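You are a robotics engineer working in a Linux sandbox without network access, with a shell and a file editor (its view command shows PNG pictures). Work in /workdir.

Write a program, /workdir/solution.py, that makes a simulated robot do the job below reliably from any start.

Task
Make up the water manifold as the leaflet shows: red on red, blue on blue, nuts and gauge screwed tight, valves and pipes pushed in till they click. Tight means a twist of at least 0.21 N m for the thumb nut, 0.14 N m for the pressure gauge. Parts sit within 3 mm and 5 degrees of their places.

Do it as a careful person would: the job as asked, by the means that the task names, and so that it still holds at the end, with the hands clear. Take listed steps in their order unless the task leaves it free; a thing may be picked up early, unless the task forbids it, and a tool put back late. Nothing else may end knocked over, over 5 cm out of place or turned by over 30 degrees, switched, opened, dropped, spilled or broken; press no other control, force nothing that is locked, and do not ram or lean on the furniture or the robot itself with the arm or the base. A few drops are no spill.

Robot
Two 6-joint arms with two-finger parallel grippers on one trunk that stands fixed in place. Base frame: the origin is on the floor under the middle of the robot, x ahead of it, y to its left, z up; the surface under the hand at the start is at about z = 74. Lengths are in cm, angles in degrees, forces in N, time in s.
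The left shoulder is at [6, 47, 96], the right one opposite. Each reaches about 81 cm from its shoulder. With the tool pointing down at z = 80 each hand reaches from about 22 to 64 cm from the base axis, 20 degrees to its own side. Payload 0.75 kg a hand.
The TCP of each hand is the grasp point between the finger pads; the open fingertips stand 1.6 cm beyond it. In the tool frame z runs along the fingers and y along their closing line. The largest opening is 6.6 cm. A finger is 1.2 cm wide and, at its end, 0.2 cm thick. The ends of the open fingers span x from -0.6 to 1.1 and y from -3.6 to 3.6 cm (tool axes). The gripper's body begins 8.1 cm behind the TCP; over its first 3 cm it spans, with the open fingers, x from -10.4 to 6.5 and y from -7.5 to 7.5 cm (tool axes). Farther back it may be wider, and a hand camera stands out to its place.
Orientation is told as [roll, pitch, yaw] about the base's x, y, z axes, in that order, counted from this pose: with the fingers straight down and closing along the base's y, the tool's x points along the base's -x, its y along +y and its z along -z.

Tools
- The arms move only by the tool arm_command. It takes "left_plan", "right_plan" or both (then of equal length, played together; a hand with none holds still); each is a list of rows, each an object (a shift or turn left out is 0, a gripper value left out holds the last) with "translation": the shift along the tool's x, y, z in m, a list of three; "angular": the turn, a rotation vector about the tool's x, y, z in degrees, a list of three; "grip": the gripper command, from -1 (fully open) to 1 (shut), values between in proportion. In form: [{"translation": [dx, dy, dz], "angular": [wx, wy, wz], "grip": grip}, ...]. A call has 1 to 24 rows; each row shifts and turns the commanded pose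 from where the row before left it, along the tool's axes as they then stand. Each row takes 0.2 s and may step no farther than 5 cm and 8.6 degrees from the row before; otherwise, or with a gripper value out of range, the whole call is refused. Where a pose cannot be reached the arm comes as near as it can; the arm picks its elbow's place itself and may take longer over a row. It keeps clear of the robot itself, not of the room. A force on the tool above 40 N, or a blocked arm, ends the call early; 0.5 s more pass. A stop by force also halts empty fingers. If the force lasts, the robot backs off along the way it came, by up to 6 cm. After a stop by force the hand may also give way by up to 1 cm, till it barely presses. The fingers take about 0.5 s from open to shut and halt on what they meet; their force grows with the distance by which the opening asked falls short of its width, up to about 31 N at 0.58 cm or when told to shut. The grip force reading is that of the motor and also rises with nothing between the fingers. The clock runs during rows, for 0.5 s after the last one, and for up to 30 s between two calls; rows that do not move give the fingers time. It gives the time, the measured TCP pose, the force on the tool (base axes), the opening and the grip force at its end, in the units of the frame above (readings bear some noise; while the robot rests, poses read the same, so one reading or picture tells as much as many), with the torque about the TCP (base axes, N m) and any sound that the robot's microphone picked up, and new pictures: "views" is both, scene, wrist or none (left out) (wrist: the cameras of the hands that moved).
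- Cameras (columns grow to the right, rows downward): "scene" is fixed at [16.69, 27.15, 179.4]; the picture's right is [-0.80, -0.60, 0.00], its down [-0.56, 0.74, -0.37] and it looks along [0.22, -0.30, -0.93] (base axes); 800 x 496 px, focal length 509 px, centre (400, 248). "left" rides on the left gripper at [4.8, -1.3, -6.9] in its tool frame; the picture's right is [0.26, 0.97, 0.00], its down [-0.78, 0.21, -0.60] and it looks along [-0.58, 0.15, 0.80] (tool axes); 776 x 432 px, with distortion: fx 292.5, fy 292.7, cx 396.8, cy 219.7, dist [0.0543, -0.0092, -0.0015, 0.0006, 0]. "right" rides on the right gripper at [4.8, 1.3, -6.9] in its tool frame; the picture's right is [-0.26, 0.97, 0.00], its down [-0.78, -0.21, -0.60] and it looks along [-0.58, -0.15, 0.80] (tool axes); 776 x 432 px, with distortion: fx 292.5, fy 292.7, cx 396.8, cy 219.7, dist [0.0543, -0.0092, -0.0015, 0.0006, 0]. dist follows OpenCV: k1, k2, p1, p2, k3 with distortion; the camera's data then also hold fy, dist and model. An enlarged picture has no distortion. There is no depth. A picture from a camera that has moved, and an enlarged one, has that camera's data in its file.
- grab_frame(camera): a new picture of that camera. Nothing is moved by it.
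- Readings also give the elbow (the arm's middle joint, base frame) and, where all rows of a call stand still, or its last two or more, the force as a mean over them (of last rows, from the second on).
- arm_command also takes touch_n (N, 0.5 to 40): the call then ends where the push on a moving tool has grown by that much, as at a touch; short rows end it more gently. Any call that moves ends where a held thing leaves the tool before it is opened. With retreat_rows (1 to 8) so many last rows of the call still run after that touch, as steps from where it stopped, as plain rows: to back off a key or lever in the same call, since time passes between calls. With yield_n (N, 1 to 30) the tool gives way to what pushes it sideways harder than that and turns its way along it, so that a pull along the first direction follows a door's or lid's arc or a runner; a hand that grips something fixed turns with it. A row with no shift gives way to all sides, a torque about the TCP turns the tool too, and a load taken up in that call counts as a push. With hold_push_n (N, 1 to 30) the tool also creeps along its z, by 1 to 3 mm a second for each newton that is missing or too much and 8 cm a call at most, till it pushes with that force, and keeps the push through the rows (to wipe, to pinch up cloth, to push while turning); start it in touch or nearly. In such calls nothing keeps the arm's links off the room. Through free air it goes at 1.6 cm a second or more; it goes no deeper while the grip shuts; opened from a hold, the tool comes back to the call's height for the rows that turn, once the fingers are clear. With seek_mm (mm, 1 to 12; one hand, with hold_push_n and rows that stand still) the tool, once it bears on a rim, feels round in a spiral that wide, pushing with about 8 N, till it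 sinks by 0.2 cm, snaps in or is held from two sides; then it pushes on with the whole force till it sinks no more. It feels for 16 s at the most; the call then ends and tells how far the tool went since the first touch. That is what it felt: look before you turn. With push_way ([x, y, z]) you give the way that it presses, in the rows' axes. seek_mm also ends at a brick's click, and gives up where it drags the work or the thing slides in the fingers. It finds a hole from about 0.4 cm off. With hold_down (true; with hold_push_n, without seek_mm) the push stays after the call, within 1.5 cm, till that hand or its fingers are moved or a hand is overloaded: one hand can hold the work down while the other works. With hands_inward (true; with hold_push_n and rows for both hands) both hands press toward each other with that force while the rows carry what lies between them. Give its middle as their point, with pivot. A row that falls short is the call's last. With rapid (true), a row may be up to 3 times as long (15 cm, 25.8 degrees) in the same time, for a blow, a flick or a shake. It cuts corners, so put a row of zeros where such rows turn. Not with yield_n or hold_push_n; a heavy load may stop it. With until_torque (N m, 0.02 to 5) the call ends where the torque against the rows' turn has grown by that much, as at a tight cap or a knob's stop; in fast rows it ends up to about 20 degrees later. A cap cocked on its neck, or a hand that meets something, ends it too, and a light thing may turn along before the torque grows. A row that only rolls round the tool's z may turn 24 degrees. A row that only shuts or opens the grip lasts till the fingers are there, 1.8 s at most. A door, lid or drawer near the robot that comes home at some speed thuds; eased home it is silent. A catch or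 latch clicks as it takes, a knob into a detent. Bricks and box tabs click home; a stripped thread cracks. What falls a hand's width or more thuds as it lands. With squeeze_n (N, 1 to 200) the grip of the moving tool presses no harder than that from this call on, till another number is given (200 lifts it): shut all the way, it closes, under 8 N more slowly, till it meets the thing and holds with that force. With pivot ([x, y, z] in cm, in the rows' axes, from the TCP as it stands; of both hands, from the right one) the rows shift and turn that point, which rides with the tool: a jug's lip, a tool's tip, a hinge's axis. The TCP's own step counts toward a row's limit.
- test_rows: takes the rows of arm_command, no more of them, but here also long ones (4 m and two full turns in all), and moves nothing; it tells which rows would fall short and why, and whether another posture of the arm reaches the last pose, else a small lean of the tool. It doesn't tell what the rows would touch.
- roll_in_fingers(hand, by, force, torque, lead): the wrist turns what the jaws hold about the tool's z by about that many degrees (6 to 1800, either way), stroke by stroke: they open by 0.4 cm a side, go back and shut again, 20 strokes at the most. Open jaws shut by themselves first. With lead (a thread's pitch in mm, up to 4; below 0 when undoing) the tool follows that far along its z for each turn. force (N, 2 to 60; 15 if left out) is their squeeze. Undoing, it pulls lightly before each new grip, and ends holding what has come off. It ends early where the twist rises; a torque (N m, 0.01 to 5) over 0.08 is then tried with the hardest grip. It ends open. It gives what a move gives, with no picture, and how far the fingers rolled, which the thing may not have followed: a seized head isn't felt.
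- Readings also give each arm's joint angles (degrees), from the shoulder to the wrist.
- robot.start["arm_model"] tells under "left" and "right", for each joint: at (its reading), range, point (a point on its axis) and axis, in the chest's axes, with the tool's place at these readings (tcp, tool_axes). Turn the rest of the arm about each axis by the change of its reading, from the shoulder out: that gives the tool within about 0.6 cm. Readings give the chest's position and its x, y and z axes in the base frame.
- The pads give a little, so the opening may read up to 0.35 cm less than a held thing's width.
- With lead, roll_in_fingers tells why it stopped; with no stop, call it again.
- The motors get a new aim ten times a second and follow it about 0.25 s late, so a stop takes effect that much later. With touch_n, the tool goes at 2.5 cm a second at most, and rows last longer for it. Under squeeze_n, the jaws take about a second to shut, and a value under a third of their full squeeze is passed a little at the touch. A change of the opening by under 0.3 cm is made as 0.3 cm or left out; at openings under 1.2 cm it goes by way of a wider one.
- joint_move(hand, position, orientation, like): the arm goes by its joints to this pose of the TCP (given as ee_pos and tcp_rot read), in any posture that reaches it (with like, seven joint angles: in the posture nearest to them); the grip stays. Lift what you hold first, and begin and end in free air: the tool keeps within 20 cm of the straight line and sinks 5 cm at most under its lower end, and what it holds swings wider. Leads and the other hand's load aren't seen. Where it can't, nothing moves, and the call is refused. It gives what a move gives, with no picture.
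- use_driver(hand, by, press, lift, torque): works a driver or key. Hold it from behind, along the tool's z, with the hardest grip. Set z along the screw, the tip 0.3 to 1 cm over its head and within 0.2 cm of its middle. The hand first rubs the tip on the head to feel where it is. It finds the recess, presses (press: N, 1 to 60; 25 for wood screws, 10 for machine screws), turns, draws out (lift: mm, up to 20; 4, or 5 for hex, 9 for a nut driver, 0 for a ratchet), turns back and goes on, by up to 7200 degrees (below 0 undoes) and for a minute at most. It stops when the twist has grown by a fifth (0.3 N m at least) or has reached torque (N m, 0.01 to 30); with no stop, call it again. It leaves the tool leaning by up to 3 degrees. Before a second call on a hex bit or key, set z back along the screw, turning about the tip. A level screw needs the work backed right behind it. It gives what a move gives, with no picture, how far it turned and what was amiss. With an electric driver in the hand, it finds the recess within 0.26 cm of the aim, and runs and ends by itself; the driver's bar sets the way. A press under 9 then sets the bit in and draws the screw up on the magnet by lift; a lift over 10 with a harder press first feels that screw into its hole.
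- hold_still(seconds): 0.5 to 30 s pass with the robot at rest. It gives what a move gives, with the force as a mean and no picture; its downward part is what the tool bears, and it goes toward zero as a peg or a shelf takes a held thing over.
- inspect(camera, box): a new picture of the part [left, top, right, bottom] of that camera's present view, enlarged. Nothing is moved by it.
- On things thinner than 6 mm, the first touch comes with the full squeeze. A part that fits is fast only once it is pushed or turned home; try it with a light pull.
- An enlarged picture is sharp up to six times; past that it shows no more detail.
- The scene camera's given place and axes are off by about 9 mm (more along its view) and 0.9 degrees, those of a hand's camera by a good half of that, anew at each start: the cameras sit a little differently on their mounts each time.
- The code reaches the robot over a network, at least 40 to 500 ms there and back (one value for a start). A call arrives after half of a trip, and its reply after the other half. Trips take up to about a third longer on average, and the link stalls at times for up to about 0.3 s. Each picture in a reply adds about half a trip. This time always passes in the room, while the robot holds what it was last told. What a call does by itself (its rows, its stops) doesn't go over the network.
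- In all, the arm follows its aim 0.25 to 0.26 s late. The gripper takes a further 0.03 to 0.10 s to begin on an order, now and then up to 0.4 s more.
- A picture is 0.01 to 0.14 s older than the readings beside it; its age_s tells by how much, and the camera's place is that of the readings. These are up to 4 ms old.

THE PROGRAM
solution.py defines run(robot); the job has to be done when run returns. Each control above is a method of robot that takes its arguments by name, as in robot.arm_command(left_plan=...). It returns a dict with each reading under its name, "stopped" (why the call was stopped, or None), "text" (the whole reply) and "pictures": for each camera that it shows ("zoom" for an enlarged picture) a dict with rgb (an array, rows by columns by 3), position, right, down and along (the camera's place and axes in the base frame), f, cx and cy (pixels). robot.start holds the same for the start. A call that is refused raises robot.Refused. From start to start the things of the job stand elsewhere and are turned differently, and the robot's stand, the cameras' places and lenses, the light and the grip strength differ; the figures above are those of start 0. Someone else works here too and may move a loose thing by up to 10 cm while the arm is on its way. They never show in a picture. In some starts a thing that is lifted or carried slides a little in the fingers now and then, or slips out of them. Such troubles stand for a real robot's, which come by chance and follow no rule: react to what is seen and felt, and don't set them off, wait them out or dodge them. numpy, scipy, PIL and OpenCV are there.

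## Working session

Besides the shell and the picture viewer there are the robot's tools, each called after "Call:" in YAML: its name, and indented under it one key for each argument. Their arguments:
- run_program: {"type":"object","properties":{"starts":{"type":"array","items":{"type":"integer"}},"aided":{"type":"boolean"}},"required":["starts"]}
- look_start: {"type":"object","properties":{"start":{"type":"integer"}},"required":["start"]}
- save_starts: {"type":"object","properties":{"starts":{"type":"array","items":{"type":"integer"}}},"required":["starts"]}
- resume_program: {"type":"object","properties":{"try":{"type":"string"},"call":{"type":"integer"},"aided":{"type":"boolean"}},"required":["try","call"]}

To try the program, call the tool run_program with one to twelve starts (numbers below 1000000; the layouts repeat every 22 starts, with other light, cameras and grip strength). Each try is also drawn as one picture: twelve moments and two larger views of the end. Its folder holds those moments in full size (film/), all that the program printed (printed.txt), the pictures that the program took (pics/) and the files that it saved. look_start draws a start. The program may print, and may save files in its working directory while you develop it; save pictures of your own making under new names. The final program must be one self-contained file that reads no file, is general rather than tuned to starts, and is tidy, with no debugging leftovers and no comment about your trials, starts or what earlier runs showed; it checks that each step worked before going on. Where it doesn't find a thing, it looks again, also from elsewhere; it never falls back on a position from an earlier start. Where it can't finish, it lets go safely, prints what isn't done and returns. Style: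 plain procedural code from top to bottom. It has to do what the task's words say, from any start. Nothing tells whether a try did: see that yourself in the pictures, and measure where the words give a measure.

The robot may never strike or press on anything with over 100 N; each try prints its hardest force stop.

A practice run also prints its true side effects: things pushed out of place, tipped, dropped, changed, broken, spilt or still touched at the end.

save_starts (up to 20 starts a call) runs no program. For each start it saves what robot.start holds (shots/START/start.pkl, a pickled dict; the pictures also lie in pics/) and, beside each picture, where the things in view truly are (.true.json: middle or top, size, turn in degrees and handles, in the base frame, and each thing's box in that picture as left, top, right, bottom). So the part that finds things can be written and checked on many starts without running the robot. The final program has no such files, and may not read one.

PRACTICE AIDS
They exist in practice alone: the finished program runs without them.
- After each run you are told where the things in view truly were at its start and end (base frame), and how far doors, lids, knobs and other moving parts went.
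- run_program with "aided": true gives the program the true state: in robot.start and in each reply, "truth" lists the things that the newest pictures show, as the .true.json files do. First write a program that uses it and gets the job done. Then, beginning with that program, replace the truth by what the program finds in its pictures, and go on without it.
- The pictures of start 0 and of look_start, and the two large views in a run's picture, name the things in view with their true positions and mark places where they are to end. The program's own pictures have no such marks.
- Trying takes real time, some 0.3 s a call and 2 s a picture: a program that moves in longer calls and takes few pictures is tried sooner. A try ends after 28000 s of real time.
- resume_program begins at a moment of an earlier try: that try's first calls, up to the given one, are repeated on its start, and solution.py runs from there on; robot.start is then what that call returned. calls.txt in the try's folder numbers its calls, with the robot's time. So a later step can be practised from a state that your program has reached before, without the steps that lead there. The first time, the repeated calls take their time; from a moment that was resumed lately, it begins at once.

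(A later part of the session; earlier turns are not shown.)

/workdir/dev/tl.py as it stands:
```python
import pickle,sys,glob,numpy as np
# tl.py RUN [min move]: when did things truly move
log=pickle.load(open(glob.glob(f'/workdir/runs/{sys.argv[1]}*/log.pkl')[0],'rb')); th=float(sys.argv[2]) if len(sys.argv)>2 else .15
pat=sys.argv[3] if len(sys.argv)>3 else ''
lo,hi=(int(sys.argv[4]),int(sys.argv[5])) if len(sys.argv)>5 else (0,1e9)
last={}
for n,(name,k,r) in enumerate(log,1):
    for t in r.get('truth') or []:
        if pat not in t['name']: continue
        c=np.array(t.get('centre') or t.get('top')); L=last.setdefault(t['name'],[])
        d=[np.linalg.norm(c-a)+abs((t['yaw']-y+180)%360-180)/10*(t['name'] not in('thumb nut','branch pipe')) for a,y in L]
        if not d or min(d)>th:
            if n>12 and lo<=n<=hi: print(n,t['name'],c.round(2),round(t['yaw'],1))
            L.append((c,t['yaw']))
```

```bash
cd /workdir && grep -v '  lag\|  focus\|check \|trial ' runs/022_start30/debug.txt | awk -F'[# ]' '$2>=660' | cut -c1-170 | head -170
```

```text
 [43. 43. 45. 47. 49. 45. 46. 48. 49. 54.]]
 [43. 43. 45. 47. 49. 45. 46. 48. 49. 54.]]
#660 1181s == survey; lost []
#660 1181s == route gauge right 2.29 [ 52.24 -34.13  75.73] lean 0.04
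#664 1193s look 453 0.98 [-0.22  0.09 -0.59  0.13  0.31  0.15]
#665 1195s   settle 0.14 [-0.13  0.05  0.02  0.28 -0.06  0.27]
#666 1196s look 442 0.95 [-0.04  0.07 -0.11 -0.06  0.16  0.12]
#667 1197s   settle 0.11 [-0.09  0.06 -0.06 -0.02  0.26 -0.18]
#669 1200s look 323 0.94 [-0.1   0.07 -0.09  0.09  0.08  0.09]
#670 1201s   settle 0.15 [ 0.08  0.11  0.11  0.3  -0.27  0.06]
#671 1202s   settle 0.12 [-0.06  0.09 -0.13  0.14  0.11  0.07]
#672 1203s gripped 4.83 [-0.06  0.05 -0.11 -0.09  0.08 -0.04]
#674 1206s look 152 0.91 [ 0.05  0.03  0.08 -0.01  0.3   0.14]
#674 1206s held 215 1.00 [-0.03  0.02 -0.02 -0.02 -0.05 -0.61]
#677 1218s look 1093 0.91 [-0.01  0.03  0.01  0.04  0.14 -0.04]
#677 1218s held 216 0.84 [ 0.04  0.   -0.03  0.02  0.82 -0.17]
#677 1218s aim 1.30
#678 1220s   settle 0.17 [ 0.12 -0.05 -0.02  0.05 -0.53 -0.44]
#679 1220s look 1029 0.87 [ 0.   -0.   -0.05 -0.04  0.13 -0.01]
#679 1220s held 212 0.89 [-0.    0.   -0.01 -0.12 -0.15 -0.08]
#679 1220s aim 0.15
#680 1222s look 1037 0.85 [-0.   -0.   -0.01  0.01  0.06 -0.01]
#680 1222s held 212 0.89 [-0.    0.    0.   -0.06 -0.01 -0.01]
#680 1222s aim 0.43
#681 1224s   settle 0.11 [-0.07 -0.02 -0.09 -0.02  0.34 -0.11]
#682 1225s   settle 0.13 [ 0.02  0.02  0.3   0.26 -0.19 -0.13]
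#683 1226s   settle 0.05 [-0.   -0.04 -0.04 -0.03  0.03 -0.1 ]
#684 1226s look 1013 0.82 [-0.   -0.   -0.   -0.07  0.1  -0.02]
#684 1226s held 213 0.89 [ 0.    0.   -0.   -0.06  0.02 -0.01]
#684 1226s aim 0.05
#685 1229s lower to 0.20 at 0.80 [ 0.04 -0.01  0.61  0.07 -0.09 -0.21] [ 0.05  1.97  0.57  0.02 -0.89 -0.43]
#686 1233s wiggle to 0.20 at 0.77 [ 0.03 -0.01  0.57  0.57 -0.5  -0.17] [ 0.19  2.34 -0.74  0.12  0.39  0.04]
#688 1235s look 1016 0.83 [ 0.01  0.01 -0.03  0.01  0.05 -0.01]
#688 1235s held 212 0.88 [ 0.01 -0.01  0.02 -0.21  0.48  0.18]
#688 1235s aim 0.27
#689 1237s   settle 0.24 [-0.06 -0.2  -0.23 -0.22  0.14 -0.08]
#690 1238s   settle 0.22 [-0.07 -0.18 -0.21 -0.12  0.13 -0.08]
#691 1239s   settle 0.04 [ 0.02 -0.03 -0.07  0.07  0.01 -0.2 ]
#692 1241s lower to 0.20 at 0.73 [ 0.09  0.05  0.53  0.09 -0.08 -0.14] [ 0.14  1.7   0.83 -0.06 -1.02 -0.34]
#693 1245s wiggle to 0.20 at 0.67 [ 0.08  0.03  0.47  0.2  -0.29 -0.22] [ 0.18  1.82 -0.21  0.15 -0.02 -0.04]
#695 1248s look 1028 0.83 [ 0.    0.   -0.01  0.01  0.11  0.  ]
#695 1248s held 215 0.88 [-0.01  0.   -0.06 -0.11  0.38  0.01]
#695 1248s aim 0.21
#696 1249s   settle 0.04 [-0.02  0.02 -0.06  0.19  0.    0.14]
#697 1251s lower to 0.20 at 0.74 [ 0.06  0.03  0.54  0.22 -0.   -0.11] [ 0.1   1.8   0.64 -0.29 -0.86  0.28]
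#698 1255s wiggle to 0.20 at 0.71 [ 0.06  0.03  0.51  0.42 -0.31 -0.09] [ 0.21  1.99 -0.41 -0.14  0.19  0.18]
#700 1257s look 1017 0.82 [ 0.01 -0.   -0.02 -0.03  0.11 -0.05]
#700 1257s held 215 0.87 [ 0.01 -0.   -0.02 -0.17 -0.01  0.08]
#700 1257s aim 0.18
#701 1259s   settle 0.16 [ 0.11  0.1   0.14  0.08 -0.06 -0.  ]
#702 1260s   settle 0.06 [ 0.01 -0.03 -0.13 -0.    0.04 -0.07]
#703 1262s lower to 0.20 at 0.72 [ 0.08  0.05  0.52  0.21 -0.15 -0.01] [ 0.11  1.81  0.63 -0.04 -0.74 -0.05]
#704 1266s wiggle to 0.20 at 0.68 [ 0.06  0.05  0.48  0.42 -0.46  0.11] [ 0.14  2.   -0.48  0.14  0.31  0.25]
#706 1268s look 1026 0.83 [ 0.   -0.   -0.   -0.01  0.08 -0.02]
#706 1268s held 217 0.87 [ 0.   -0.   -0.04 -0.16  0.11  0.01]
#706 1268s aim 0.15
#707 1270s   settle 0.13 [ 0.01 -0.09 -0.2  -0.15 -0.17 -0.09]
#708 1271s   settle 0.05 [-0.01  0.04  0.05 -0.07  0.12  0.17]
#709 1273s lower to 0.20 at 0.75 [ 0.05  0.03  0.55  0.16 -0.08  0.14] [ 0.    1.8   0.61 -0.07 -0.83  0.41]
#710 1278s wiggle to 0.20 at 0.72 [ 0.03  0.02  0.52  0.48 -0.61 -0.12] [ 0.1   2.17 -0.69  0.21  0.46 -0.07]
#712 1280s look 1012 0.83 [-0.    0.   -0.01  0.01  0.09 -0.05]
#712 1280s held 216 0.89 [ 0.03 -0.    0.01 -0.2  -0.09  0.07]
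#712 1280s aim 0.12
#713 1281s   settle 0.05 [-0.02 -0.02  0.11  0.25 -0.09 -0.02]
#714 1283s lower to 0.20 at 0.74 [ 0.02  0.01  0.55  0.18 -0.09 -0.05] [ 0.05  1.87  0.46 -0.09 -0.73 -0.04]
#715 1288s wiggle to 0.20 at 0.72 [ 0.02  0.01  0.52  0.48 -0.48  0.27] [ 0.14  2.13 -0.62  0.09  0.35  0.42]
#716 1289s == SETBACK the gauge did not go in
#721 1303s   settle 0.22 [-0.09  0.12 -0.25  0.32  0.52  0.15]
#722 1304s   settle 0.09 [ 0.02  0.07 -0.05  0.18  0.04  0.25]
#723 1306s lower to -0.50 at 0.27 [ 0.15  0.09  0.77  0.1  -0.53  0.4 ] [-0.09  2.14  0.61 -0.15 -0.7   0.52]
#739 1318s == survey; lost []
#739 1318s == route gauge right 8.24 [ 52.43 -34.36  76.  ] lean 0.44
#743 1330s look 242 1.00 [ 0.02 -0.02 -0.3  -0.01 -0.   -0.  ]
#744 1332s   settle 0.26 [-0.11  0.23  0.02  0.07 -0.06  0.38]
#745 1333s   settle 0.08 [ 0.06  0.05  0.01  0.19  0.43 -0.05]
#746 1334s look 246 1.00 [ 0.   -0.01 -0.03 -0.02 -0.01  0.  ]
#748 1337s look 246 1.00 [-0.   -0.   -0.01 -0.01 -0.    0.  ]
#749 1338s   settle 0.11 [-0.06  0.09  0.04  0.12  0.14  0.25]
#750 1340s gripped 4.83 [-0.1   0.18 -0.09  0.22  0.15 -0.04]
#752 1342s look 0.00 0.00 [0. 0. 0. 0. 0. 0.]
#752 1342s held 216 0.94 [ 0.01  0.01 -0.    0.12 -0.3  -0.6 ]
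#755 1353s look 1098 0.89 [-0.01  0.01  0.   -0.05  0.08 -0.03]
#755 1353s held 215 0.81 [ 0.04  0.01 -0.03 -0.13  0.94 -0.3 ]
#755 1353s aim 1.06
#756 1355s   settle 0.20 [-0.1  -0.16 -0.05 -0.15 -0.12 -0.31]
#757 1356s look 1038 0.84 [-0.01 -0.   -0.07 -0.01  0.13 -0.02]
#757 1356s held 215 0.84 [ 0.    0.   -0.01 -0.19 -0.06 -0.15]
#757 1356s aim 0.18
#758 1358s look 1040 0.84 [-0.   -0.   -0.01  0.01  0.07 -0.01]
#758 1358s held 216 0.84 [ 0.    0.    0.   -0.1  -0.01 -0.02]
#758 1358s aim 0.42
#759 1359s   settle 0.03 [-0.02 -0.01 -0.07 -0.11 -0.06 -0.03]
#760 1360s look 1026 0.81 [-0.   -0.    0.   -0.    0.14 -0.01]
#760 1360s held 215 0.87 [-0.    0.   -0.   -0.09 -0.07 -0.03]
#760 1360s aim 0.07
#761 1362s lower to 0.20 at 0.74 [ 0.04  0.06  0.54  0.11 -0.04  0.  ] [-0.01  2.04  0.69 -0.07 -0.81 -0.12]
#762 1367s wiggle to 0.20 at 0.72 [ 0.03  0.06  0.52  0.42 -0.46 -0.07] [ 0.04  2.33 -0.42  0.07  0.11  0.04]
#764 1369s look 1029 0.85 [ 0.01  0.01 -0.01  0.01 -0.04 -0.03]
#764 1369s held 217 0.88 [ 0.   -0.   -0.02 -0.27  0.21  0.2 ]
#764 1369s aim 0.36
#765 1371s   settle 0.10 [-0.02 -0.08 -0.1  -0.16  0.05 -0.02]
#766 1372s   settle 0.07 [-0.03 -0.03 -0.12 -0.06  0.05 -0.01]
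#767 1373s look 1004 0.82 [-0.01 -0.01 -0.01 -0.02  0.11 -0.  ]
#767 1373s held 215 0.87 [ 0.    0.   -0.   -0.15  0.01 -0.  ]
#767 1373s aim 0.10
#768 1375s lower to 0.20 at 0.73 [ 0.04  0.04  0.53  0.09 -0.05  0.04] [-0.02  1.69  0.71 -0.01 -0.92 -0.09]
#769 1380s wiggle to 0.20 at 0.68 [ 0.03  0.04  0.48  0.2  -0.35  0.06] [ 0.03  1.81 -0.31  0.17 -0.04  0.13]
#771 1382s look 1012 0.84 [-0.    0.   -0.02  0.01  0.   -0.02]
#771 1382s held 217 0.87 [-0.   -0.   -0.05 -0.14  0.22  0.07]
#771 1382s aim 0.14
#772 1383s   settle 0.04 [ 0.    0.01 -0.07  0.07 -0.23 -0.09]
#773 1385s lower to 0.20 at 0.72 [ 0.06  0.02  0.52  0.18 -0.22 -0.03] [-0.06  1.8   0.47  0.21 -0.59 -0.29]
#774 1389s wiggle to 0.20 at 0.69 [ 0.05  0.03  0.49  0.19 -0.12 -0.23] [ 0.14  1.74 -0.13  0.09 -0.28  0.05]
#776 1392s look 1021 0.83 [ 0.01  0.   -0.01 -0.02  0.07 -0.04]
#776 1392s held 219 0.89 [-0.   -0.   -0.04 -0.05  0.33  0.03]
#776 1392s aim 0.13
#777 1393s   settle 0.06 [ 0.04 -0.   -0.01 -0.   -0.32  0.14]
#778 1395s lower to 0.20 at 0.68 [ 0.1   0.05  0.48  0.12 -0.1   0.09] [-0.02  1.62  0.72  0.18 -0.79 -0.07]
#779 1400s wiggle to 0.20 at 0.64 [ 0.09  0.06  0.44  0.23 -0.31  0.01] [ 0.09  1.7  -0.15  0.16 -0.08  0.18]
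#782 1402s look 984 0.85 [-0.01  0.01 -0.02  0.    0.14  0.01]
#783 1404s   settle 0.14 [ 0.13  0.03  0.11  0.03 -0.09  0.12]
#784 1405s   settle 0.05 [ 0.02  0.04  0.04  0.12  0.02 -0.37]
#784 1405s centred, left 0.73
#785 1410s stroke 0 0.55 4.89 [-0.19, -0.01, 0.08]
#787 1418s stroke 1 0.52 4.89 [0.4, -0.12, -0.02]
#789 1428s stroke 2 0.51 4.89 [-0.29, 0.36, 0.02]
#791 1432s look 997 0.88 [-0.01  0.   -0.03 -0.15  0.29  0.01]
#792 1434s   settle 0.05 [-0.02  0.04 -0.05  0.05 -0.01  0.12]
#792 1434s centred, left 0.45
#793 1438s stroke 3 0.04 4.89 [-0.37, 0.39, 0.07]
#795 1447s stroke 4 -0.02 4.91 [0.36, -0.16, 0.2]
#797 1452s == arm_command stopped: stopped in row 3 (right hand): the torque grew by the amount asked; the commanded pose is now the measured one heard: None
#797 1452s stroke 5 -0.03 4.94 [-0.09, -0.1, -0.13]
#799 1455s look 713 0.86 [-0.   -0.   -0.03 -0.14 -0.24  0.01]
#799 1455s centred, left 0.21
#803 1460s twist 0.29 -72.98 2.66 4.87
#807 1465s look 718 0.91 [-0.    0.   -0.03  0.   -0.09  0.01]
#807 1465s == put gauge True [ 0.02  0.09  0.25  0.44  0.37 -0.04]
#807 1465s == route red valve left 2.12 [41.9  29.43 74.4 ] lean 30.32
#813 1485s look 669 0.87 [ 0.01 -0.   -0.02 -0.    0.06 -0.  ]
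#814 1487s   settle 1.56 [-0.68 -1.41 -0.41  0.15  0.22 -1.59]
#815 1488s   settle 0.44 [-0.19 -0.37 -0.43  0.39  0.31 -0.31]
#816 1489s   settle 0.32 [-0.2  -0.22 -0.3   0.12  0.34  0.06]
#817 1490s   settle 0.16 [-0.07 -0.15 -0.03  0.01 -0.06  0.1 ]
#818 1491s look 606 0.87 [ 0.03 -0.    0.03 -0.    0.09  0.03]
#820 1494s look 680 0.81 [-0.    0.03 -0.02  0.05  0.13 -0.  ]
#821 1495s   settle 0.21 [-0.03 -0.21  0.01 -0.28  0.1  -0.  ]
#822 1496s   settle 0.08 [-0.05 -0.03 -0.13 -0.08  0.1  -0.  ]
#823 1498s gripped 2.31 [-0.04  0.05 -0.12  0.18  0.07 -0.18]
#825 1500s look 565 0.88 [ 0.03 -0.01  0.02 -0.01  0.12  0.07]
#825 1500s held 159 0.64 [-0.06 -0.05 -0.14 -2.21  0.08  3.68]
#828 1510s look 761 0.86 [ 0.06 -0.    0.05 -0.04  0.11  0.1 ]
#828 1510s held 164 0.66 [ 0.   -0.   -0.03 -0.4   0.69  0.84]
#828 1510s aim 1.25
#829 1512s   settle 0.10 [-0.02 -0.06  0.2   0.13 -0.34 -0.05]
#830 1512s look 853 0.85 [ 0.02  0.02  0.04 -0.07  0.07  0.02]
#830 1512s held 161 0.69 [ 0.   -0.   -0.01  0.11 -0.03  0.08]
#830 1512s aim 0.10
#831 1514s look 856 0.85 [ 0.02  0.02  0.01 -0.02  0.04  0.  ]
#831 1514s held 162 0.68 [ 0.   -0.    0.01 -0.01  0.32  0.13]
#831 1514s aim 0.54
#832 1516s   settle 0.14 [-0.12 -0.01 -0.1  -0.09  0.11  0.3 ]
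#833 1517s   settle 0.20 [ 0.12 -0.08  0.32 -0.21  0.01  0.32]
#834 1518s   settle 0.08 [ 0.07  0.02  0.13 -0.09  0.06  0.18]
#835 1519s look 849 0.88 [ 0.01  0.   -0.01 -0.01  0.06  0.  ]
#835 1519s held 159 0.72 [-0.01  0.   -0.01 -0.07 -0.48  0.25]
#835 1519s aim 0.07
#836 1521s lower to 1.20 at 1.44 [ 0.06 -0.05  0.24  0.19 -0.43 -0.49] [-0.17  1.15  0.47 -0.04 -0.5  -0.58]
#837 1522s press 3 [ 0.16 -0.1   0.64 -0.   -0.88 -0.62] [ 0.15  2.26  0.73 -0.56 -0.21 -0.57] [1.8, -2.6, 12.3] 2.31
#838 1524s == arm_command stopped: None heard: snap
```

```bash
cd /workdir && for s in 23 25 26 28 29 30 32; do echo "=== $s"; grep '==' runs/022_start$s/debug.txt | cut -c1-130 | grep -v 'stopped: the twist\|stopped: the torque' | head -60; done | head -250
```

```text
=== 23
#12 6s == survey; lost []
#32 78s == board [42.65  9.99] -0.75 to [37.24  5.27] 90.00
#32 78s == route blue valve right 36.65 [47.24 -5.8  75.4 ] lean 15.88
#41 118s == SETBACK the fingers missed the blue valve
#56 131s == survey; lost []
#56 131s == board [42.56  9.88] -0.92 to [36.94  5.35] 90.00
#56 131s == route blue valve right 32.42 [ 33.02 -10.44  75.26] lean 30.47
#80 200s == rested blue valve [ 0.11 -0.08  0.    0.54 -0.93  0.18]
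#80 200s == board [42.56  9.88] -0.92 to [36.74  5.3 ] 90.00
#80 200s == route blue valve right 40.03 [47.43 -5.59 75.39] lean 15.07
#88 234s == SETBACK the fingers missed the blue valve
#103 247s == survey; lost []
#103 247s == board [42.47  9.76] -1.18 to [36.65  5.22] 90.00
#103 247s == route blue valve right 39.08 [47.58 -5.32 75.35] lean 15.40
#128 309s == rested blue valve [ 0.08 -0.24 -0.09 -0.45  0.38  1.84]
#128 309s == route blue valve right 8.73 [33.96  9.21 77.27] lean 49.77
#159 352s == rested blue valve [ 0.01 -0.05 -0.   -0.11 -0.58  0.25]
#159 352s == board [42.47  9.76] -1.18 to [36.67  5.27] 90.00
#159 352s == route red valve left 50.39 [45.31 25.73 75.41] lean 13.43
#185 415s == rested red valve [ 0.12  0.02  0.05 -0.47 -1.8   0.61]
#185 415s == route red valve left 8.05 [37.63  9.21 77.38] lean 51.81
#217 467s == rested red valve [-0.03  0.13  0.    0.62 -0.64  1.39]
#217 467s == board [42.47  9.76] -1.18 to [36.67  5.27] 90.00
#217 467s == route red valve left 50.48 [30.05 24.83 75.38] lean 14.17
#242 514s == rested red valve [ 0.27 -0.07  0.14 -1.47 -1.64 -0.13]
#242 514s == route red valve left 7.11 [37.16  9.9  77.5 ] lean 41.55
#255 537s == arm_command stopped: stopped in row 4 (left hand): the held thing left the tool; the commanded pose is now the measur
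#256 538s == SETBACK the red valve slipped out of the fingers
#271 550s == survey; lost []
#271 550s == board [42.46  9.76] -1.14 to [36.67  5.23] 90.00
#271 550s == route red valve left 7.40 [37.08  9.99 77.33] lean 41.04
#327 663s == SETBACK the red valve did not go in
#349 688s == survey; lost []
#349 688s == board [42.46  9.74] -1.08 to [36.7   5.22] 90.00
#349 688s == route red valve left 9.49 [37.14 10.17 77.93] lean 42.05
#380 752s == rested red valve [ 0.03  0.01  0.   -0.02 -0.58 -8.49]
#380 752s == board [42.46  9.74] -1.08 to [36.7   5.22] 90.00
#380 752s == route blue valve right 55.54 [35.85 -8.   75.38] lean 6.81
#412 818s == rested blue valve [-0.2   0.3  -0.11  0.91  2.52 10.2 ]
#412 818s == route blue valve right 12.87 [40.98 -5.11 75.13] lean 47.83
#439 860s == rested blue valve [-0.11 -0.02 -0.   -0.31  0.53  0.63]
#439 860s == board [42.46  9.74] -1.08 to [36.83  5.23] 90.00
#439 860s == board grasp right [-12.8  -5.5   3.9] 11.45 29 28
#459 891s == board [43.33  5.18] 27.47 to [36.83  5.23] 90.00
#459 891s == board grasp right [-12.8   5.5   3.9] 11.56 23 22
#478 918s == board [42.13  5.76] 45.66 to [36.83  5.23] 90.00
#478 918s == board grasp right [-12.8   -5.18   3.85] 12.33 18 17
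#499 951s == board [43.21  7.37] 66.36 to [36.83  5.23] 90.00
#499 951s == board grasp left [12.8   5.42  3.92] 2.19 7 6
#522 992s == board [37.1   5.32] 91.34 to [37.1   5.32] 91.34
#522 992s == route blue header right 2.57 [ 44.47 -32.54  76.4 ] lean 20.00
#566 1062s == put blue header False [-0.05  0.06  0.1   0.3   0.36  0.21]
#566 1062s == route red header left 0.47 [46.36 47.56 76.4 ] lean 10.00
#577 1086s == SETBACK the red header is not where it was
#591 1095s == survey; lost []
#591 1095s == SETBACK no way to carry the red header was found
#601 1095s == survey; lost []
#601 1095s == SETBACK no way to carry the red header was found
#611 1095s == survey; lost []
#611 1095s == SETBACK no way to carry the red header was found
=== 25
#12 6s == survey; lost []
#31 72s == board [47.74 15.22] -91.02 to [35.59 13.51] 90.00
#31 72s == route blue valve left 50.59 [34.39 -3.69 75.33] lean 0.90
#55 116s == rested blue valve [ 0.37 -0.27 -0.   -0.24 -2.01  1.92]
#55 116s == route blue valve left 10.12 [50.87 23.45 77.54] lean 42.23
#85 160s == rested blue valve [-0.01  0.01  0.    0.08  0.19 -0.1 ]
#85 160s == board [47.74 15.22] -91.02 to [35.59 14.99] 90.00
#85 160s == board grasp left [12.8  -5.42  3.92] 11.72 56 55
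#104 190s == board [38.98 17.68] -127.27 to [35.59 14.99] 90.00
#104 190s == board grasp left [12.8 -5.5  3.9] 8.39 42 41
#121 214s == board [40.45 20.07] -157.56 to [35.59 14.99] 90.00
#121 214s == board grasp left [12.8  5.5  3.9] 10.50 35 34
#139 240s == board [39.49 22.61] 177.60 to [35.59 14.99] 90.00
#139 240s == board grasp left [12.8 -5.5  3.9] 14.13 28 27
#156 269s == board [41.78 21.  ] 169.33 to [35.59 13.57] 90.00
#156 269s == board grasp left [12.8  5.5  3.9] 12.27 27 26
#176 298s == board [40.63 20.26] 157.92 to [35.59 13.57] 90.00
#176 298s == board grasp left [12.8 -5.5  3.9] 13.79 23 22
#194 326s == board [43.22 17.86] 148.25 to [35.59 14.99] 90.00
#194 326s == board grasp left [12.8  5.5  3.9] 10.24 23 22
#212 357s == board [41.65 17.8 ] 130.82 to [35.59 13.57] 90.00
#212 357s == board grasp left [12.8 -5.5  3.9] 11.42 18 17
#228 381s == board [42.86 15.16] 115.96 to [35.59 13.57] 90.00
#228 381s == board grasp left [12.8 -5.5  3.9] 11.94 14 13
#246 406s == board [40.99 13.11] 108.69 to [35.59 13.57] 90.00
#246 406s == board grasp right [-12.8    5.82   3.85] 2.15 6 5
#264 441s == board [37.41 13.43] 92.55 to [37.41 13.43] 92.55
#264 441s == route red header left 0.29 [44.62 55.73 76.4 ] lean 0.00
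#293 492s == put red header False [-0.05 -0.03  0.07 -0.15  0.65  0.09]
#293 492s == route blue header right 6.16 [ 43.87 -25.72  76.4 ] lean 30.00
#305 517s == SETBACK no way to carry the blue header was found
#320 529s == survey; lost []
#320 529s == route blue header right 34.55 [ 43.65 -22.28  76.4 ] lean 20.00
#347 588s == rested blue header [ 0.06  0.04  0.   -0.    0.    0.24]
#347 588s == route blue header right 4.83 [ 44.9  -22.37  76.4 ] lean 31.47
#380 632s == put blue header False [ 0.16 -0.06  0.08 -0.28 -0.61  0.06]
#380 632s == route bar right 3.53 [ 52.1  -14.68  76.4 ] lean 30.00
#410 681s == put bar False [ 0.07 -0.13  0.2  -0.37 -0.01 -0.21]
#410 681s == route bar left 3.33 [51.56 43.3  76.4 ] lean 10.00
#421 707s == route bar left 5.30 [51.64 44.83 76.4 ] lean 0.00
#444 744s == put bar False [-0.03 -0.02  0.   -0.37  0.03 -0.12]
#444 744s == route nut right 15.37 [ 58.25 -17.43  76.4 ] lean 20.00
#496 841s == rested nut [-0.05  0.01  0.84  0.   -0.   -0.  ]
#496 841s == route nut left 9.41 [38.09  0.54 82.14] lean 0.00
#540 964s == arm_command stopped: stopped in row 14 (left hand): the torque grew by the amount asked; the commanded pose is now th
#567 994s == put nut True [-0.   -0.    0.13 -0.01 -0.01  0.  ]
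#567 994s == route nut left 16.20 [59.04 47.02 77.36] lean 24.32
#577 1010s == SETBACK the nut is not where it was
#592 1021s == survey; lost []
#592 1021s == route nut left 17.37 [59.14 47.06 77.37] lean 24.92
#605 1044s == SETBACK the nut is not where it was
#620 1055s == survey; lost []
#620 1055s == route nut left 16.43 [59.14 47.06 77.37] lean 24.31
#634 1078s == SETBACK the nut is not where it was
#649 1089s == survey; lost []
#649 1089s == route nut left 17.66 [59.11 47.1  77.37] lean 16.16
#707 1191s == SETBACK the nut did not go in
#728 1215s == survey; lost []
#728 1215s == route nut left 2.31 [36.88 55.09 76.85] lean 54.36
#767 1276s == SETBACK the nut is not where it was
=== 26
#12 6s == survey; lost []
#31 84s == board [44.32 18.86] 12.60 to [36.54 16.2 ] 90.00
#31 84s == route blue valve left 5.12 [30.79 -2.2  74.61] lean 33.27
#64 149s == rested blue valve [-0.1   0.11  0.    0.54  0.52  0.24]
#64 149s == board [44.32 18.86] 12.60 to [36.54 16.26] 90.00
#64 149s == board grasp left [-12.8   5.5   3.9] 6.53 28 27
#82 186s == board [41.46 15.46] 35.53 to [36.54 16.26] 90.00
#82 186s == board grasp left [12.8  -5.58  3.92] 10.23 20 19
#98 218s == board [39.49 18.85] 59.75 to [36.54 16.26] 90.00
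#98 218s == board grasp left [12.8 -5.5  3.9] 11.23 15 14
#116 250s == board [35.33 17.27] 83.82 to [35.33 17.27] 83.82
#116 250s == route red header left 0.29 [45.52 57.63 76.4 ] lean 0.00
#125 271s == arm_command stopped: stopped in row 4 (left hand): the held thing left the tool; the commanded pose is now the measur
#126 272s == SETBACK the red header slipped out of the fingers
#140 283s == survey; lost []
#140 283s == route red header left 0.90 [44.93 57.77 76.4 ] lean 14.11
#178 372s == put red header False [ 0.08  0.02  0.11  0.34 -0.49  0.21]
#178 372s == SETBACK no way to carry the blue header was found
#193 387s == survey; lost []
#193 387s == route blue header right 28.88 [ 46.43 -22.99  76.4 ] lean 14.11
#219 449s == rested blue header [-0.01  0.03  0.   -0.   -0.    0.06]
#219 449s == route blue header right 9.17 [ 47.32 -19.41  76.4 ] lean 31.47
#246 498s == put blue header False [ 0.08 -0.02  0.13  0.23 -0.58  0.07]
#246 498s == route bar right 3.59 [ 53.91 -11.37  76.4 ] lean 30.00
#271 552s == put bar False [ 0.01 -0.13  0.15 -0.21 -0.1  -0.47]
#271 552s == route bar left 2.99 [51.96 45.53 76.4 ] lean 20.00
#303 619s == put bar False [ 0.02  0.    0.08 -0.46  0.13  0.11]
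#303 619s == route nut right 16.34 [ 60.18 -13.73  76.4 ] lean 30.00
#335 683s == rested nut [ 0.03  0.08  0.82 -0.   -0.   -0.  ]
#335 683s == route nut left 0.57 [33.87  4.22 82.12] lean 0.00
#352 727s == arm_command stopped: stopped in row 7 (left hand): the held thing left the tool; the commanded pose is now the measur
#483 905s == put nut False [-0.06  0.04  0.96 -0.1  -0.09  0.  ]
#483 905s == SETBACK the nut is not home
#498 920s == survey; lost []
#498 920s == route nut left 2.21 [35.62  3.85 82.26] lean 0.13
#524 987s == arm_command stopped: stopped in row 14 (left hand): the held thing left the tool; the commanded pose is now the measu
#527 993s == SETBACK the nut is not where it was
#542 1008s == survey; lost []
#542 1008s == route nut right 3.50 [34.13  1.07 81.59] lean 0.00
#572 1110s == arm_command stopped: stopped in row 5 (right hand): the torque grew by the amount asked; the commanded pose is now t
#621 1177s == put nut True [ 0.02 -0.05  0.13  0.02 -0.07  0.  ]
#621 1177s == route nut left 0.49 [58.39 47.62 76.4 ] lean 0.00
#675 1330s == arm_command stopped: stopped in row 10 (left hand): the torque grew by the amount asked; the commanded pose is now t
#707 1375s == put nut True [ 0.01  0.01  0.16  0.02 -0.04 -0.  ]
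#707 1375s == route gauge right 18.03 [ 66.49 -13.88  74.  ] lean 40.36
#773 1521s == SETBACK the gauge did not go in
#776 1526s == arm_command stopped: stopped in row 4 (right hand): the force on the tool passed its limit at 40 N (the readings are
#777 1532s == arm_command stopped: stopped in row 20 (right hand): the force on the tool passed its limit at 40 N (the readings ar
#780 1537s == SETBACK the blue tray is not where it was
#784 1547s == arm_command stopped: stopped in row 4 (right hand): the force on the tool passed its limit at 41 N (the readings are
#786 1550s == arm_command stopped: stopped in row 4 (right hand): the force on the tool passed its limit at 52 N (the readings are
#788 1554s == arm_command stopped: stopped in row 6 (right hand): the force on the tool passed its limit at 43 N (the readings are
#804 1568s == survey; lost ['blue pipe']
#804 1568s == route gauge right 2.40 [ 48.6  -22.27  81.26] lean 0.63
#809 1618s == SETBACK the gauge is not where it was
#824 1632s == survey; lost ['blue pipe']
#824 1632s == route gauge right 5.91 [ 48.62 -22.29  81.22] lean 0.63
#829 1658s == SETBACK the gauge is not where it was
#844 1672s == survey; lost ['blue pipe']
#844 1672s == route gauge right 6.01 [ 48.62 -22.3   81.2 ] lean 0.63
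=== 28
#12 6s == survey; lost []
#32 73s == board [49.25  8.39] -163.15 to [41.56  7.14] -90.00
#32 73s == route red valve left 17.39 [59.82 28.64 75.17] lean 15.78
#57 126s == rested red valve [ 0.02  0.06  0.    0.08 -0.54  2.04]
#57 126s == board [49.25  8.39] -163.15 to [41.56  7.14] -90.00
#57 126s == route red valve left 37.22 [37.11 26.34 75.52] lean 17.17
#70 154s == SETBACK the fingers missed the red valve
#85 167s == survey; lost []
#85 167s == board [49.27  8.21] -163.04 to [41.65  6.95] -90.00
#85 167s == route red valve left 39.26 [36.96 26.42 75.38] lean 16.12
#98 198s == SETBACK the fingers missed the red valve
#113 212s == survey; lost []
#113 212s == board [49.27  8.08] -162.95 to [41.7   6.82] -90.00
#113 212s == route red valve left 52.62 [36.91 26.54 75.36] lean 1.75
#142 268s == rested red valve [ 0.07 -0.22 -0.13 -1.26  0.61 -0.2 ]
#142 268s == route red valve left 9.54 [45.67 28.84 75.25] lean 29.66
#166 304s == rested red valve [ 0.06  0.06  0.    0.06 -0.38 -0.58]
#166 304s == board [49.27  8.08] -162.95 to [41.7   6.82] -90.00
#166 304s == board grasp left [12.8  -5.42  3.92] 19.30 19 26
#183 332s == board [46.59  7.04] -143.42 to [41.7   6.82] -90.00
#183 332s == board grasp left [-12.8  -5.5   3.9] 11.38 20 19
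#202 361s == board [43.92  9.17] -119.66 to [41.7   6.82] -90.00
#202 361s == board grasp right [12.8 -5.5  3.9] 10.51 15 14
#227 405s == board [42.47  6.48] -92.00 to [42.47  6.48] -92.00
#227 405s == route blue header right 13.73 [ 49.42 -31.1   76.4 ] lean 35.53
#248 442s == arm_command stopped: stopped in row 2 (right hand): the force on the tool passed its limit at 40 N (the readings are 
#257 451s == arm_command stopped: stopped in row 2 (right hand): the force on the tool passed its limit at 40 N (the readings are 
#260 455s == arm_command stopped: stopped in row 2 (right hand): the force on the tool passed its limit at 40 N (the readings are 
#265 461s == put blue header False [-0.03  0.01  0.01 -0.08  0.01  0.03]
#265 461s == route red header left 0.29 [50.97 52.94 76.4 ] lean 0.00
#297 521s == put red header False [-0.03  0.06  0.13 -0.03  0.37  0.03]
#297 521s == route bar right 7.96 [ 57.34 -19.7   76.4 ] lean 10.00
#333 585s == put bar False [-0.01 -0.08  0.12 -0.12 -0.07  0.12]
#333 585s == route bar left 3.48 [58.65 41.44 76.4 ] lean 20.00
#349 618s == arm_command stopped: stopped in row 7 (left hand): the held thing left the tool; the commanded pose is now the measur
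#349 618s == SETBACK the bar slipped out of the fingers
#364 629s == survey; lost []
#364 629s == route bar left 4.29 [59.16 41.05 76.41] lean 20.00
#391 677s == put bar False [ 0.01  0.02  0.11 -0.12 -0.01  0.25]
#391 677s == route nut right 16.41 [ 63.58 -22.5   76.4 ] lean 30.00
#426 734s == rested nut [ 0.02  0.1   0.95 -0.   -0.    0.  ]
#426 734s == route nut right 2.47 [42.17 -6.43 82.25] lean 0.00
#460 827s == arm_command stopped: stopped in row 13 (right hand): the torque grew by the amount asked; the commanded pose is now t
#461 830s == arm_command stopped: stopped in row 8 (right hand): the arm was blocked (hand on something outside); the commanded po
#463 832s == SETBACK the nut is not where it was
#478 845s == survey; lost []
#478 845s == route nut right 1.92 [ 41.45 -11.61  81.55] lean 0.00
#500 903s == arm_command stopped: stopped in row 7 (right hand): the torque grew by the amount asked; the commanded pose is now th
#514 919s == put nut True [ 0.04  0.02  0.17 -0.07 -0.    0.  ]
#514 919s == route nut left 15.27 [64.96 43.87 76.4 ] lean 20.00
#545 975s == rested nut [ 0.01  0.03  0.8   0.   -0.   -0.  ]
#545 975s == route nut left 0.57 [32.17 12.81 82.1 ] lean 0.00
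#561 1008s == arm_command stopped: stopped in row 7 (left hand): the torque grew by the amount asked; the commanded pose is now th
#690 1141s == put nut False [-0.02  0.04  0.72  0.04 -0.04 -0.  ]
#690 1141s == SETBACK the nut is not home
#705 1153s == survey; lost []
#705 1153s == route nut left 1.59 [33.68 12.6  82.02] lean 0.06
#736 1233s == arm_command stopped: stopped in row 5 (left hand): the held thing left the tool; the commanded pose is now the measu
#864 1364s == put nut False [-0.04  0.02  0.33 -0.03 -0.05  0.  ]
#864 1364s == SETBACK the nut is not home
=== 29
#12 6s == survey; lost []
#32 80s == board [46.37 -0.32] -91.15 to [35.15 -1.68] -90.00
#32 80s == route blue valve right 20.47 [ 33.88 -14.52  75.42] lean 52.15
#45 107s == SETBACK the fingers did not get round the blue valve
#60 120s == survey; lost []
```

```bash
cd /workdir && for s in 29 30 32; do echo "=== $s"; grep '==' runs/022_start$s/debug.txt | cut -c1-140 | grep -v 'survey; lost \[\]' | head -75; done
```

```text
=== 29
#32 80s == board [46.37 -0.32] -91.15 to [35.15 -1.68] -90.00
#32 80s == route blue valve right 20.47 [ 33.88 -14.52  75.42] lean 52.15
#45 107s == SETBACK the fingers did not get round the blue valve
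#60 120s == board [46.34 -0.29] -91.18 to [35.05 -1.65] -90.00
#60 120s == route blue valve right 21.88 [ 33.84 -14.46  75.57] lean 52.03
#74 155s == SETBACK the fingers did not get round the blue valve
#89 167s == board [46.33 -0.24] -91.24 to [35.  -1.6] -90.00
#89 167s == route blue valve right 23.11 [ 33.82 -14.39  75.56] lean 52.11
#104 205s == SETBACK the fingers did not get round the blue valve
#119 217s == board [46.31 -0.19] -91.31 to [34.96 -1.54] -90.00
#119 217s == route blue valve right 23.96 [ 33.79 -14.33  75.56] lean 52.24
#136 258s == SETBACK the fingers did not get round the blue valve
#151 271s == board [46.28 -0.15] -91.34 to [34.92 -1.51] -90.00
#151 271s == route blue valve right 22.31 [ 33.75 -14.29  75.57] lean 52.14
#168 313s == SETBACK the fingers did not get round the blue valve
#183 326s == board [46.25 -0.12] -91.37 to [34.88 -1.48] -90.00
#183 326s == route blue valve right 27.54 [ 33.7  -14.25  75.55] lean 51.79
#200 369s == SETBACK the fingers did not get round the blue valve
#215 382s == board [46.23 -0.07] -91.42 to [34.84 -1.42] -90.00
#215 382s == route blue valve right 20.33 [ 33.67 -14.2   75.51] lean 51.78
#229 423s == SETBACK the fingers did not get round the blue valve
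#244 435s == board [46.2  -0.05] -91.45 to [34.8 -1.4] -90.00
#244 435s == route blue valve right 24.60 [ 33.64 -14.15  75.58] lean 52.22
#260 481s == SETBACK the fingers did not get round the blue valve
#275 493s == board [46.16 -0.02] -91.48 to [34.75 -1.36] -90.00
#275 493s == route blue valve right 30.14 [ 33.6  -14.12  75.59] lean 52.18
#292 541s == SETBACK the fingers did not get round the blue valve
=== 30
#32 67s == board [42.76  5.87] 88.81 to [36.11  1.98] 90.00
#32 67s == board grasp left [12.8 -5.5  3.9] 6.80 6 5
#49 98s == board [38.42  2.55] 94.35 to [38.42  2.55] 94.35
#49 98s == route red header left 0.59 [46.55 46.84 76.4 ] lean 14.11
#77 147s == put red header False [-0.02 -0.09  0.   -0.21  0.13 -0.02]
#77 147s == route blue header right 0.43 [ 45.81 -35.79  76.4 ] lean 10.00
#105 198s == put blue header False [-0.03 -0.01  0.09  0.3   0.43  0.12]
#105 198s == route bar right 2.17 [ 52.27 -23.55  76.4 ] lean 10.00
#129 237s == put bar False [ 0.09 -0.13  1.28 -0.12 -0.2  -0.04]
#129 237s == SETBACK the bar is not home
#144 251s == route bar right 1.60 [ 39.64 -10.33  81.38] lean 9.89
#169 295s == put bar False [ 0.02 -0.05  0.09 -0.1  -0.07 -0.08]
#169 295s == route bar left 2.12 [54.83 35.71 76.4 ] lean 10.00
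#201 351s == put bar False [-0.09 -0.07 -0.04  0.41  0.06 -0.13]
#201 351s == route nut right 14.89 [ 58.75 -25.41  76.4 ] lean 10.00
#232 411s == rested nut [-0.04  0.    0.8  -0.   -0.    0.  ]
#232 411s == route nut right 0.57 [ 39.46 -10.51  82.1 ] lean 0.00
#262 499s == arm_command stopped: stopped in row 11 (right hand): the torque grew by the amount asked; the commanded pose is now the measure
#294 534s == put nut True [-0.01  0.01  0.18  0.04 -0.04 -0.  ]
#294 534s == route nut left 4.30 [60.96 38.53 76.4 ] lean 0.00
#346 667s == arm_command stopped: stopped in row 14 (left hand): the torque grew by the amount asked; the commanded pose is now the measured
#392 717s == put nut True [ 0.02  0.    0.13  0.05 -0.14  0.  ]
#392 717s == route gauge right 14.99 [ 58.09 -17.57  75.4 ] lean 20.25
#452 836s == SETBACK the gauge did not go in
#488 894s == rested gauge [-0.1   0.04  0.   -0.73 -0.33 -0.12]
#503 908s == route gauge right 15.40 [ 58.06 -17.32  75.4 ] lean 19.93
#556 1012s == SETBACK the gauge did not go in
#581 1044s == route gauge right 2.84 [ 46.74 -33.61  76.06] lean 0.52
#635 1148s == SETBACK the gauge did not go in
#660 1181s == route gauge right 2.29 [ 52.24 -34.13  75.73] lean 0.04
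#716 1289s == SETBACK the gauge did not go in
#739 1318s == route gauge right 8.24 [ 52.43 -34.36  76.  ] lean 0.44
#797 1452s == arm_command stopped: stopped in row 3 (right hand): the torque grew by the amount asked; the commanded pose is now the measure
#807 1465s == put gauge True [ 0.02  0.09  0.25  0.44  0.37 -0.04]
#807 1465s == route red valve left 2.12 [41.9  29.43 74.4 ] lean 30.32
#838 1524s == arm_command stopped: None heard: snap
=== 32
#32 93s == board [47.76 -4.26] -89.91 to [36.29 -0.56] -90.00
#32 93s == route red valve left 48.40 [29.2  13.33 75.38] lean 17.91
#58 151s == rested red valve [ 0.26 -0.35 -0.02 -0.53 -1.39 -0.97]
#58 151s == route red valve left 6.42 [34.73  5.96 75.4 ] lean 31.89
#84 203s == rested red valve [ 0.03  0.05  0.    0.26 -0.43  0.37]
#84 203s == board [47.76 -4.26] -89.91 to [36.35 -0.71] -90.00
#84 203s == route blue valve right 49.69 [ 28.31 -19.61  75.33] lean 1.51
#112 267s == rested blue valve [ 0.11  0.18  0.3   1.32 -1.2   0.77]
#112 267s == route blue valve right 9.26 [ 33.06 -18.9   75.4 ] lean 41.74
#137 318s == rested blue valve [ 0.12 -0.03  0.    0.12 -1.1  -0.63]
#137 318s == board [47.76 -4.26] -89.91 to [36.35 -0.71] -90.00
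#137 318s == board grasp left [-12.8  -5.5   3.9] 9.44 9 8
#178 394s == board [36.88 -0.28] -87.31 to [36.88 -0.28] -87.31
#178 394s == route blue header right 0.89 [ 45.65 -44.31  76.4 ] lean 14.11
#209 457s == put blue header False [-0.04  0.06  0.02 -0.15  0.43  0.02]
#209 457s == route red header left 0.40 [44.19 37.15 76.4 ] lean 10.00
#237 517s == put red header False [-0.03 -0.    0.09 -0.08  0.45 -0.05]
#237 517s == route bar right 2.11 [ 53.55 -32.87  76.4 ] lean 10.00
#264 576s == put bar False [-0.02 -0.02 -0.03 -0.11 -0.01  0.03]
#264 576s == route bar left 2.15 [52.7  26.21 76.4 ] lean 10.00
#291 635s == put bar False [-0.06 -0.14  0.13  0.02  0.05  0.1 ]
#291 635s == route nut right 1.62 [ 59.77 -35.44  76.4 ] lean 0.00
#335 770s == arm_command stopped: stopped in row 11 (right hand): the torque grew by the amount asked; the commanded pose is now the measure
#397 855s == put nut True [-0.   -0.06  0.21  0.06  0.12  0.  ]
#397 855s == route nut left 2.08 [58.82 29.15 76.4 ] lean 0.00
#447 1000s == arm_command stopped: stopped in row 12 (left hand): the torque grew by the amount asked; the commanded pose is now the measure
#498 1070s == put nut True [ 0.02 -0.02  0.18  0.05 -0.04  0.  ]
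#498 1070s == route gauge right 17.27 [ 68.01 -36.53  74.  ] lean 40.00
#572 1222s == SETBACK the gauge did not go in
#579 1242s == SETBACK the blue tray is not where it was
#599 1265s == route gauge right 18.90 [ 46.46 -42.41  76.  ] lean 39.99
#656 1391s == arm_command stopped: stopped in row 18 (right hand): the force on the tool passed its limit at 40 N (the readings are from aft
#666 1406s == arm_command stopped: stopped in row 2 (right hand): the force on the tool passed its limit at 40 N (the readings are from afte
#677 1426s == arm_command stopped: stopped in row 2 (right hand): the force on the tool passed its limit at 40 N (the readings are from afte
#682 1433s == arm_command stopped: stopped in row 2 (right hand): the force on the tool passed its limit at 40 N (the readings are from afte
#687 1441s == arm_command stopped: stopped in row 2 (right hand): the force on the tool passed its limit at 40 N (the readings are from afte
#693 1453s == SETBACK the gauge did not go in
#696 1458s == arm_command stopped: stopped in row 4 (right hand): the force on the tool passed its limit at 40 N (the readings are from afte
#697 1460s == arm_command stopped: stopped in row 5 (right hand): the force on the tool passed its limit at 40 N (the readings are from afte
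#698 1462s == arm_command stopped: stopped in row 5 (right hand): the force on the tool passed its limit at 40 N (the readings are from afte
#698 1462s == SETBACK the arm was stopped on its way
#701 1467s == arm_command stopped: stopped in row 3 (right hand): the force on the tool passed its limit at 40 N (the readings are from afte
#702 1469s == arm_command stopped: stopped in row 5 (right hand): the force on the tool passed its limit at 40 N (the readings are from afte
#703 1471s == arm_command stopped: stopped in row 5 (right hand): the force on the tool passed its limit at 40 N (the readings are from afte
#703 1471s == SETBACK the arm was stopped on its way
#718 1488s == route gauge left 10.58 [35.89  1.8  81.3 ] lean 19.88
```

```bash
cd /workdir && grep -v '  lag\|check \|trial ' runs/022_start23/debug.txt | awk -F'[# ]' '($2>=32 && $2<=41) || ($2>=80 && $2<=88) || ($2>=103 && $2<=116)' | cut -c1-170 | head -90; python3 dev/tl.py 022_start23 0.15 valve 30 130; cat dev/mont.py; cat dev/lib2.py
```

```text
#32 78s board costs 325.47 [[52. 53. 56. 58. 62. 57. 60. 63. 67. 75.]
#32 78s == board [42.65  9.99] -0.75 to [37.24  5.27] 90.00
#32 78s == route blue valve right 36.65 [47.24 -5.8  75.4 ] lean 15.88
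#36 112s look 558 0.91 [-0.    0.06  0.05 -0.29 -0.1  -0.13]
#36 112s   focus valve 185 0.82 [-0.13 -0.07 -0.11 -0.56 -1.29  0.58]
#37 113s   settle 0.14 [ 0.12 -0.04 -0.08 -0.05 -0.1  -0.02]
#39 116s look 384 0.90 [ 0.02  0.05 -0.   -0.03 -0.   -0.09]
#39 116s   focus valve 234 0.85 [ 0.01  0.06 -0.02 -0.74  0.07 -0.17]
#40 117s   settle 0.05 [-0.03 -0.02  0.07 -0.27 -0.17  0.05]
#41 118s gripped 2.48 [ 0.08  0.07  0.32 -0.11 -0.49  0.05]
#41 118s == SETBACK the fingers missed the blue valve
#80 200s look 1024 0.87 [ 0.    0.02 -0.07  0.06 -0.02 -0.05]
#80 200s   focus valve 260 0.85 [-0.01  0.14  0.    0.29  1.03  0.18]
#80 200s == rested blue valve [ 0.11 -0.08  0.    0.54 -0.93  0.18]
#80 200s board costs 350.14 [[48. 49. 52. 54. 57. 53. 56. 58. 61. 67.]
#80 200s == board [42.56  9.88] -0.92 to [36.74  5.3 ] 90.00
#80 200s == route blue valve right 40.03 [47.43 -5.59 75.39] lean 15.07
#83 227s look 568 0.92 [-0.11  0.04 -0.02 -0.23  0.   -0.16]
#83 227s   focus valve 203 0.83 [-0.08 -0.06 -0.09  0.43 -1.34  1.48]
#84 228s   settle 0.05 [ 0.    0.02 -0.11 -0.14  0.2   0.  ]
#86 231s look 427 0.89 [ 0.01  0.04  0.01 -0.01  0.02 -0.06]
#86 231s   focus valve 223 0.86 [ 0.04  0.03 -0.01 -1.11  0.03 -0.14]
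#87 232s   settle 0.10 [-0.01 -0.09  0.06 -0.1   0.1   0.08]
#88 234s gripped 2.48 [ 0.1   0.03  0.33 -0.15 -0.22  0.07]
#88 234s == SETBACK the fingers missed the blue valve
#103 247s == survey; lost []
#103 247s board costs 348.74 [[47. 49. 51. 54. 56. 52. 55. 57. 60. 65.]
#103 247s == board [42.47  9.76] -1.18 to [36.65  5.22] 90.00
#103 247s == route blue valve right 39.08 [47.58 -5.32 75.35] lean 15.40
#107 283s look 481 0.91 [-0.08 -0.08 -0.02 -0.13  0.02 -0.05]
#107 283s   focus valve 207 0.85 [ 0.14  0.   -0.06 -0.24 -0.53  1.31]
#108 284s   settle 0.05 [ 0.01  0.05  0.    0.09 -0.17 -0.04]
#110 287s look 398 0.86 [-0.02  0.01  0.   -0.02  0.03 -0.06]
#110 287s   focus valve 228 0.82 [-0.03 -0.   -0.02 -0.42 -0.26 -0.08]
#111 288s   settle 0.12 [ 0.03 -0.1  -0.14  0.25 -0.13 -0.29]
#112 290s gripped 3.71 [-0.07 -0.16 -0.12 -0.2   0.06 -0.51]
#114 292s   settle 0.04 [-0.02 -0.02  0.07  0.07 -0.06  0.03]
#115 293s look 188 0.91 [-0.04 -0.02 -0.02 -0.   -0.01 -0.02]
#115 293s held 375 0.84 [-0.05  0.02 -0.06 -0.19  0.29  0.91]
65 shutoff valve [ 30.7 -11.7  75.2] -101.0
66 shutoff valve [ 30.6 -11.9  76.5] -101.0
68 shutoff valve [ 34.3 -16.2  83.3] 125.0
69 shutoff valve [ 34.9 -16.7  83.6] 137.0
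71 shutoff valve [ 34.8 -16.7  81.6] 136.0
74 shutoff valve [ 35.1 -16.6  80.5] 136.0
76 shutoff valve [ 35.  -16.6  79.2] 136.0
77 shutoff valve [ 35.  -16.5  78.2] 137.0
import sys
from PIL import Image
def mont(files,out='view/a.png',cols=2,scale=1.0):
    ims=[Image.open(f).convert('RGB') if isinstance(f,str) else Image.fromarray(f) for f in files]
    if scale!=1: ims=[i.resize((int(i.width*scale),int(i.height*scale)),Image.LANCZOS) for i in ims]
    w=max(i.width for i in ims);h=max(i.height for i in ims)
    im=Image.new('RGB',(w*cols,h*((len(ims)+cols-1)//cols)))
    for k,i in enumerate(ims): im.paste(i,((k%cols)*w,(k//cols)*h))
    im.save(out)
if __name__=='__main__':
    mont(sys.argv[4:],sys.argv[1],int(sys.argv[2]),float(sys.argv[3]))
import sys, pickle, json, glob, time, os
os.chdir('/workdir'); sys.path.insert(0,'/workdir/dev')
from PIL import Image
OFFLINE=1
for n in sorted(glob.glob('src/*.py'))+['dev/aid.py']: exec(compile(open(n).read(), n, 'exec'), globals())
from mont import mont
def truth_of(s):
    tr=json.load(open(f'shots/{s}/pics/000_scene.true.json'))
    return tr if isinstance(tr,list) else [v for v in tr.values() if isinstance(v,list)][0]
class SurveyRobot:
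    def __init__(s, n):
        s.d = pickle.load(open(glob.glob(f'runs/*_start{n}/survey.pkl')[-1], 'rb'))
        s.start = dict(pickle.load(open(f'shots/{n % 22}/start.pkl', 'rb')), pictures=dict(pickle.load(open(f'shots/{n % 22}/start.pkl', 'rb'))['pictures'], scene=s.d['scene']), truth=s.d['truth'])
    def grab_frame(s, camera): return {'pictures': {'scene': s.d['scene']}}
    def inspect(s, camera, box):
        return {'pictures': {'zoom': min(s.d['tiles'], key=lambda t: abs(t[0][0] - box[0]) + abs(t[0][1] - box[1]))[1]}}
def crop(view, im, points, pad=20):
    p = project(view, np.array(points, float)); a = np.maximum(p.min(0) - pad, 0).astype(int); b = (p.max(0) + pad).astype(int)
    return im[a[1]:b[1], a[0]:b[0]]
def sheet(ims, cols, w, h, path='view/a.png'):
    out = np.zeros((-(-len(ims) // cols) * h, cols * w, 3), np.uint8)
    for i, im in enumerate(ims):
        k = min(w / im.shape[1], h / im.shape[0]); im = cv2.resize(im, None, fx=k, fy=k, interpolation=cv2.INTER_AREA if k < 1 else cv2.INTER_CUBIC)[:h, :w]
        out[i // cols * h:i // cols * h + im.shape[0], i % cols * w:i % cols * w + im.shape[1]] = im
    cv2.imwrite(path, out[..., ::-1])
```

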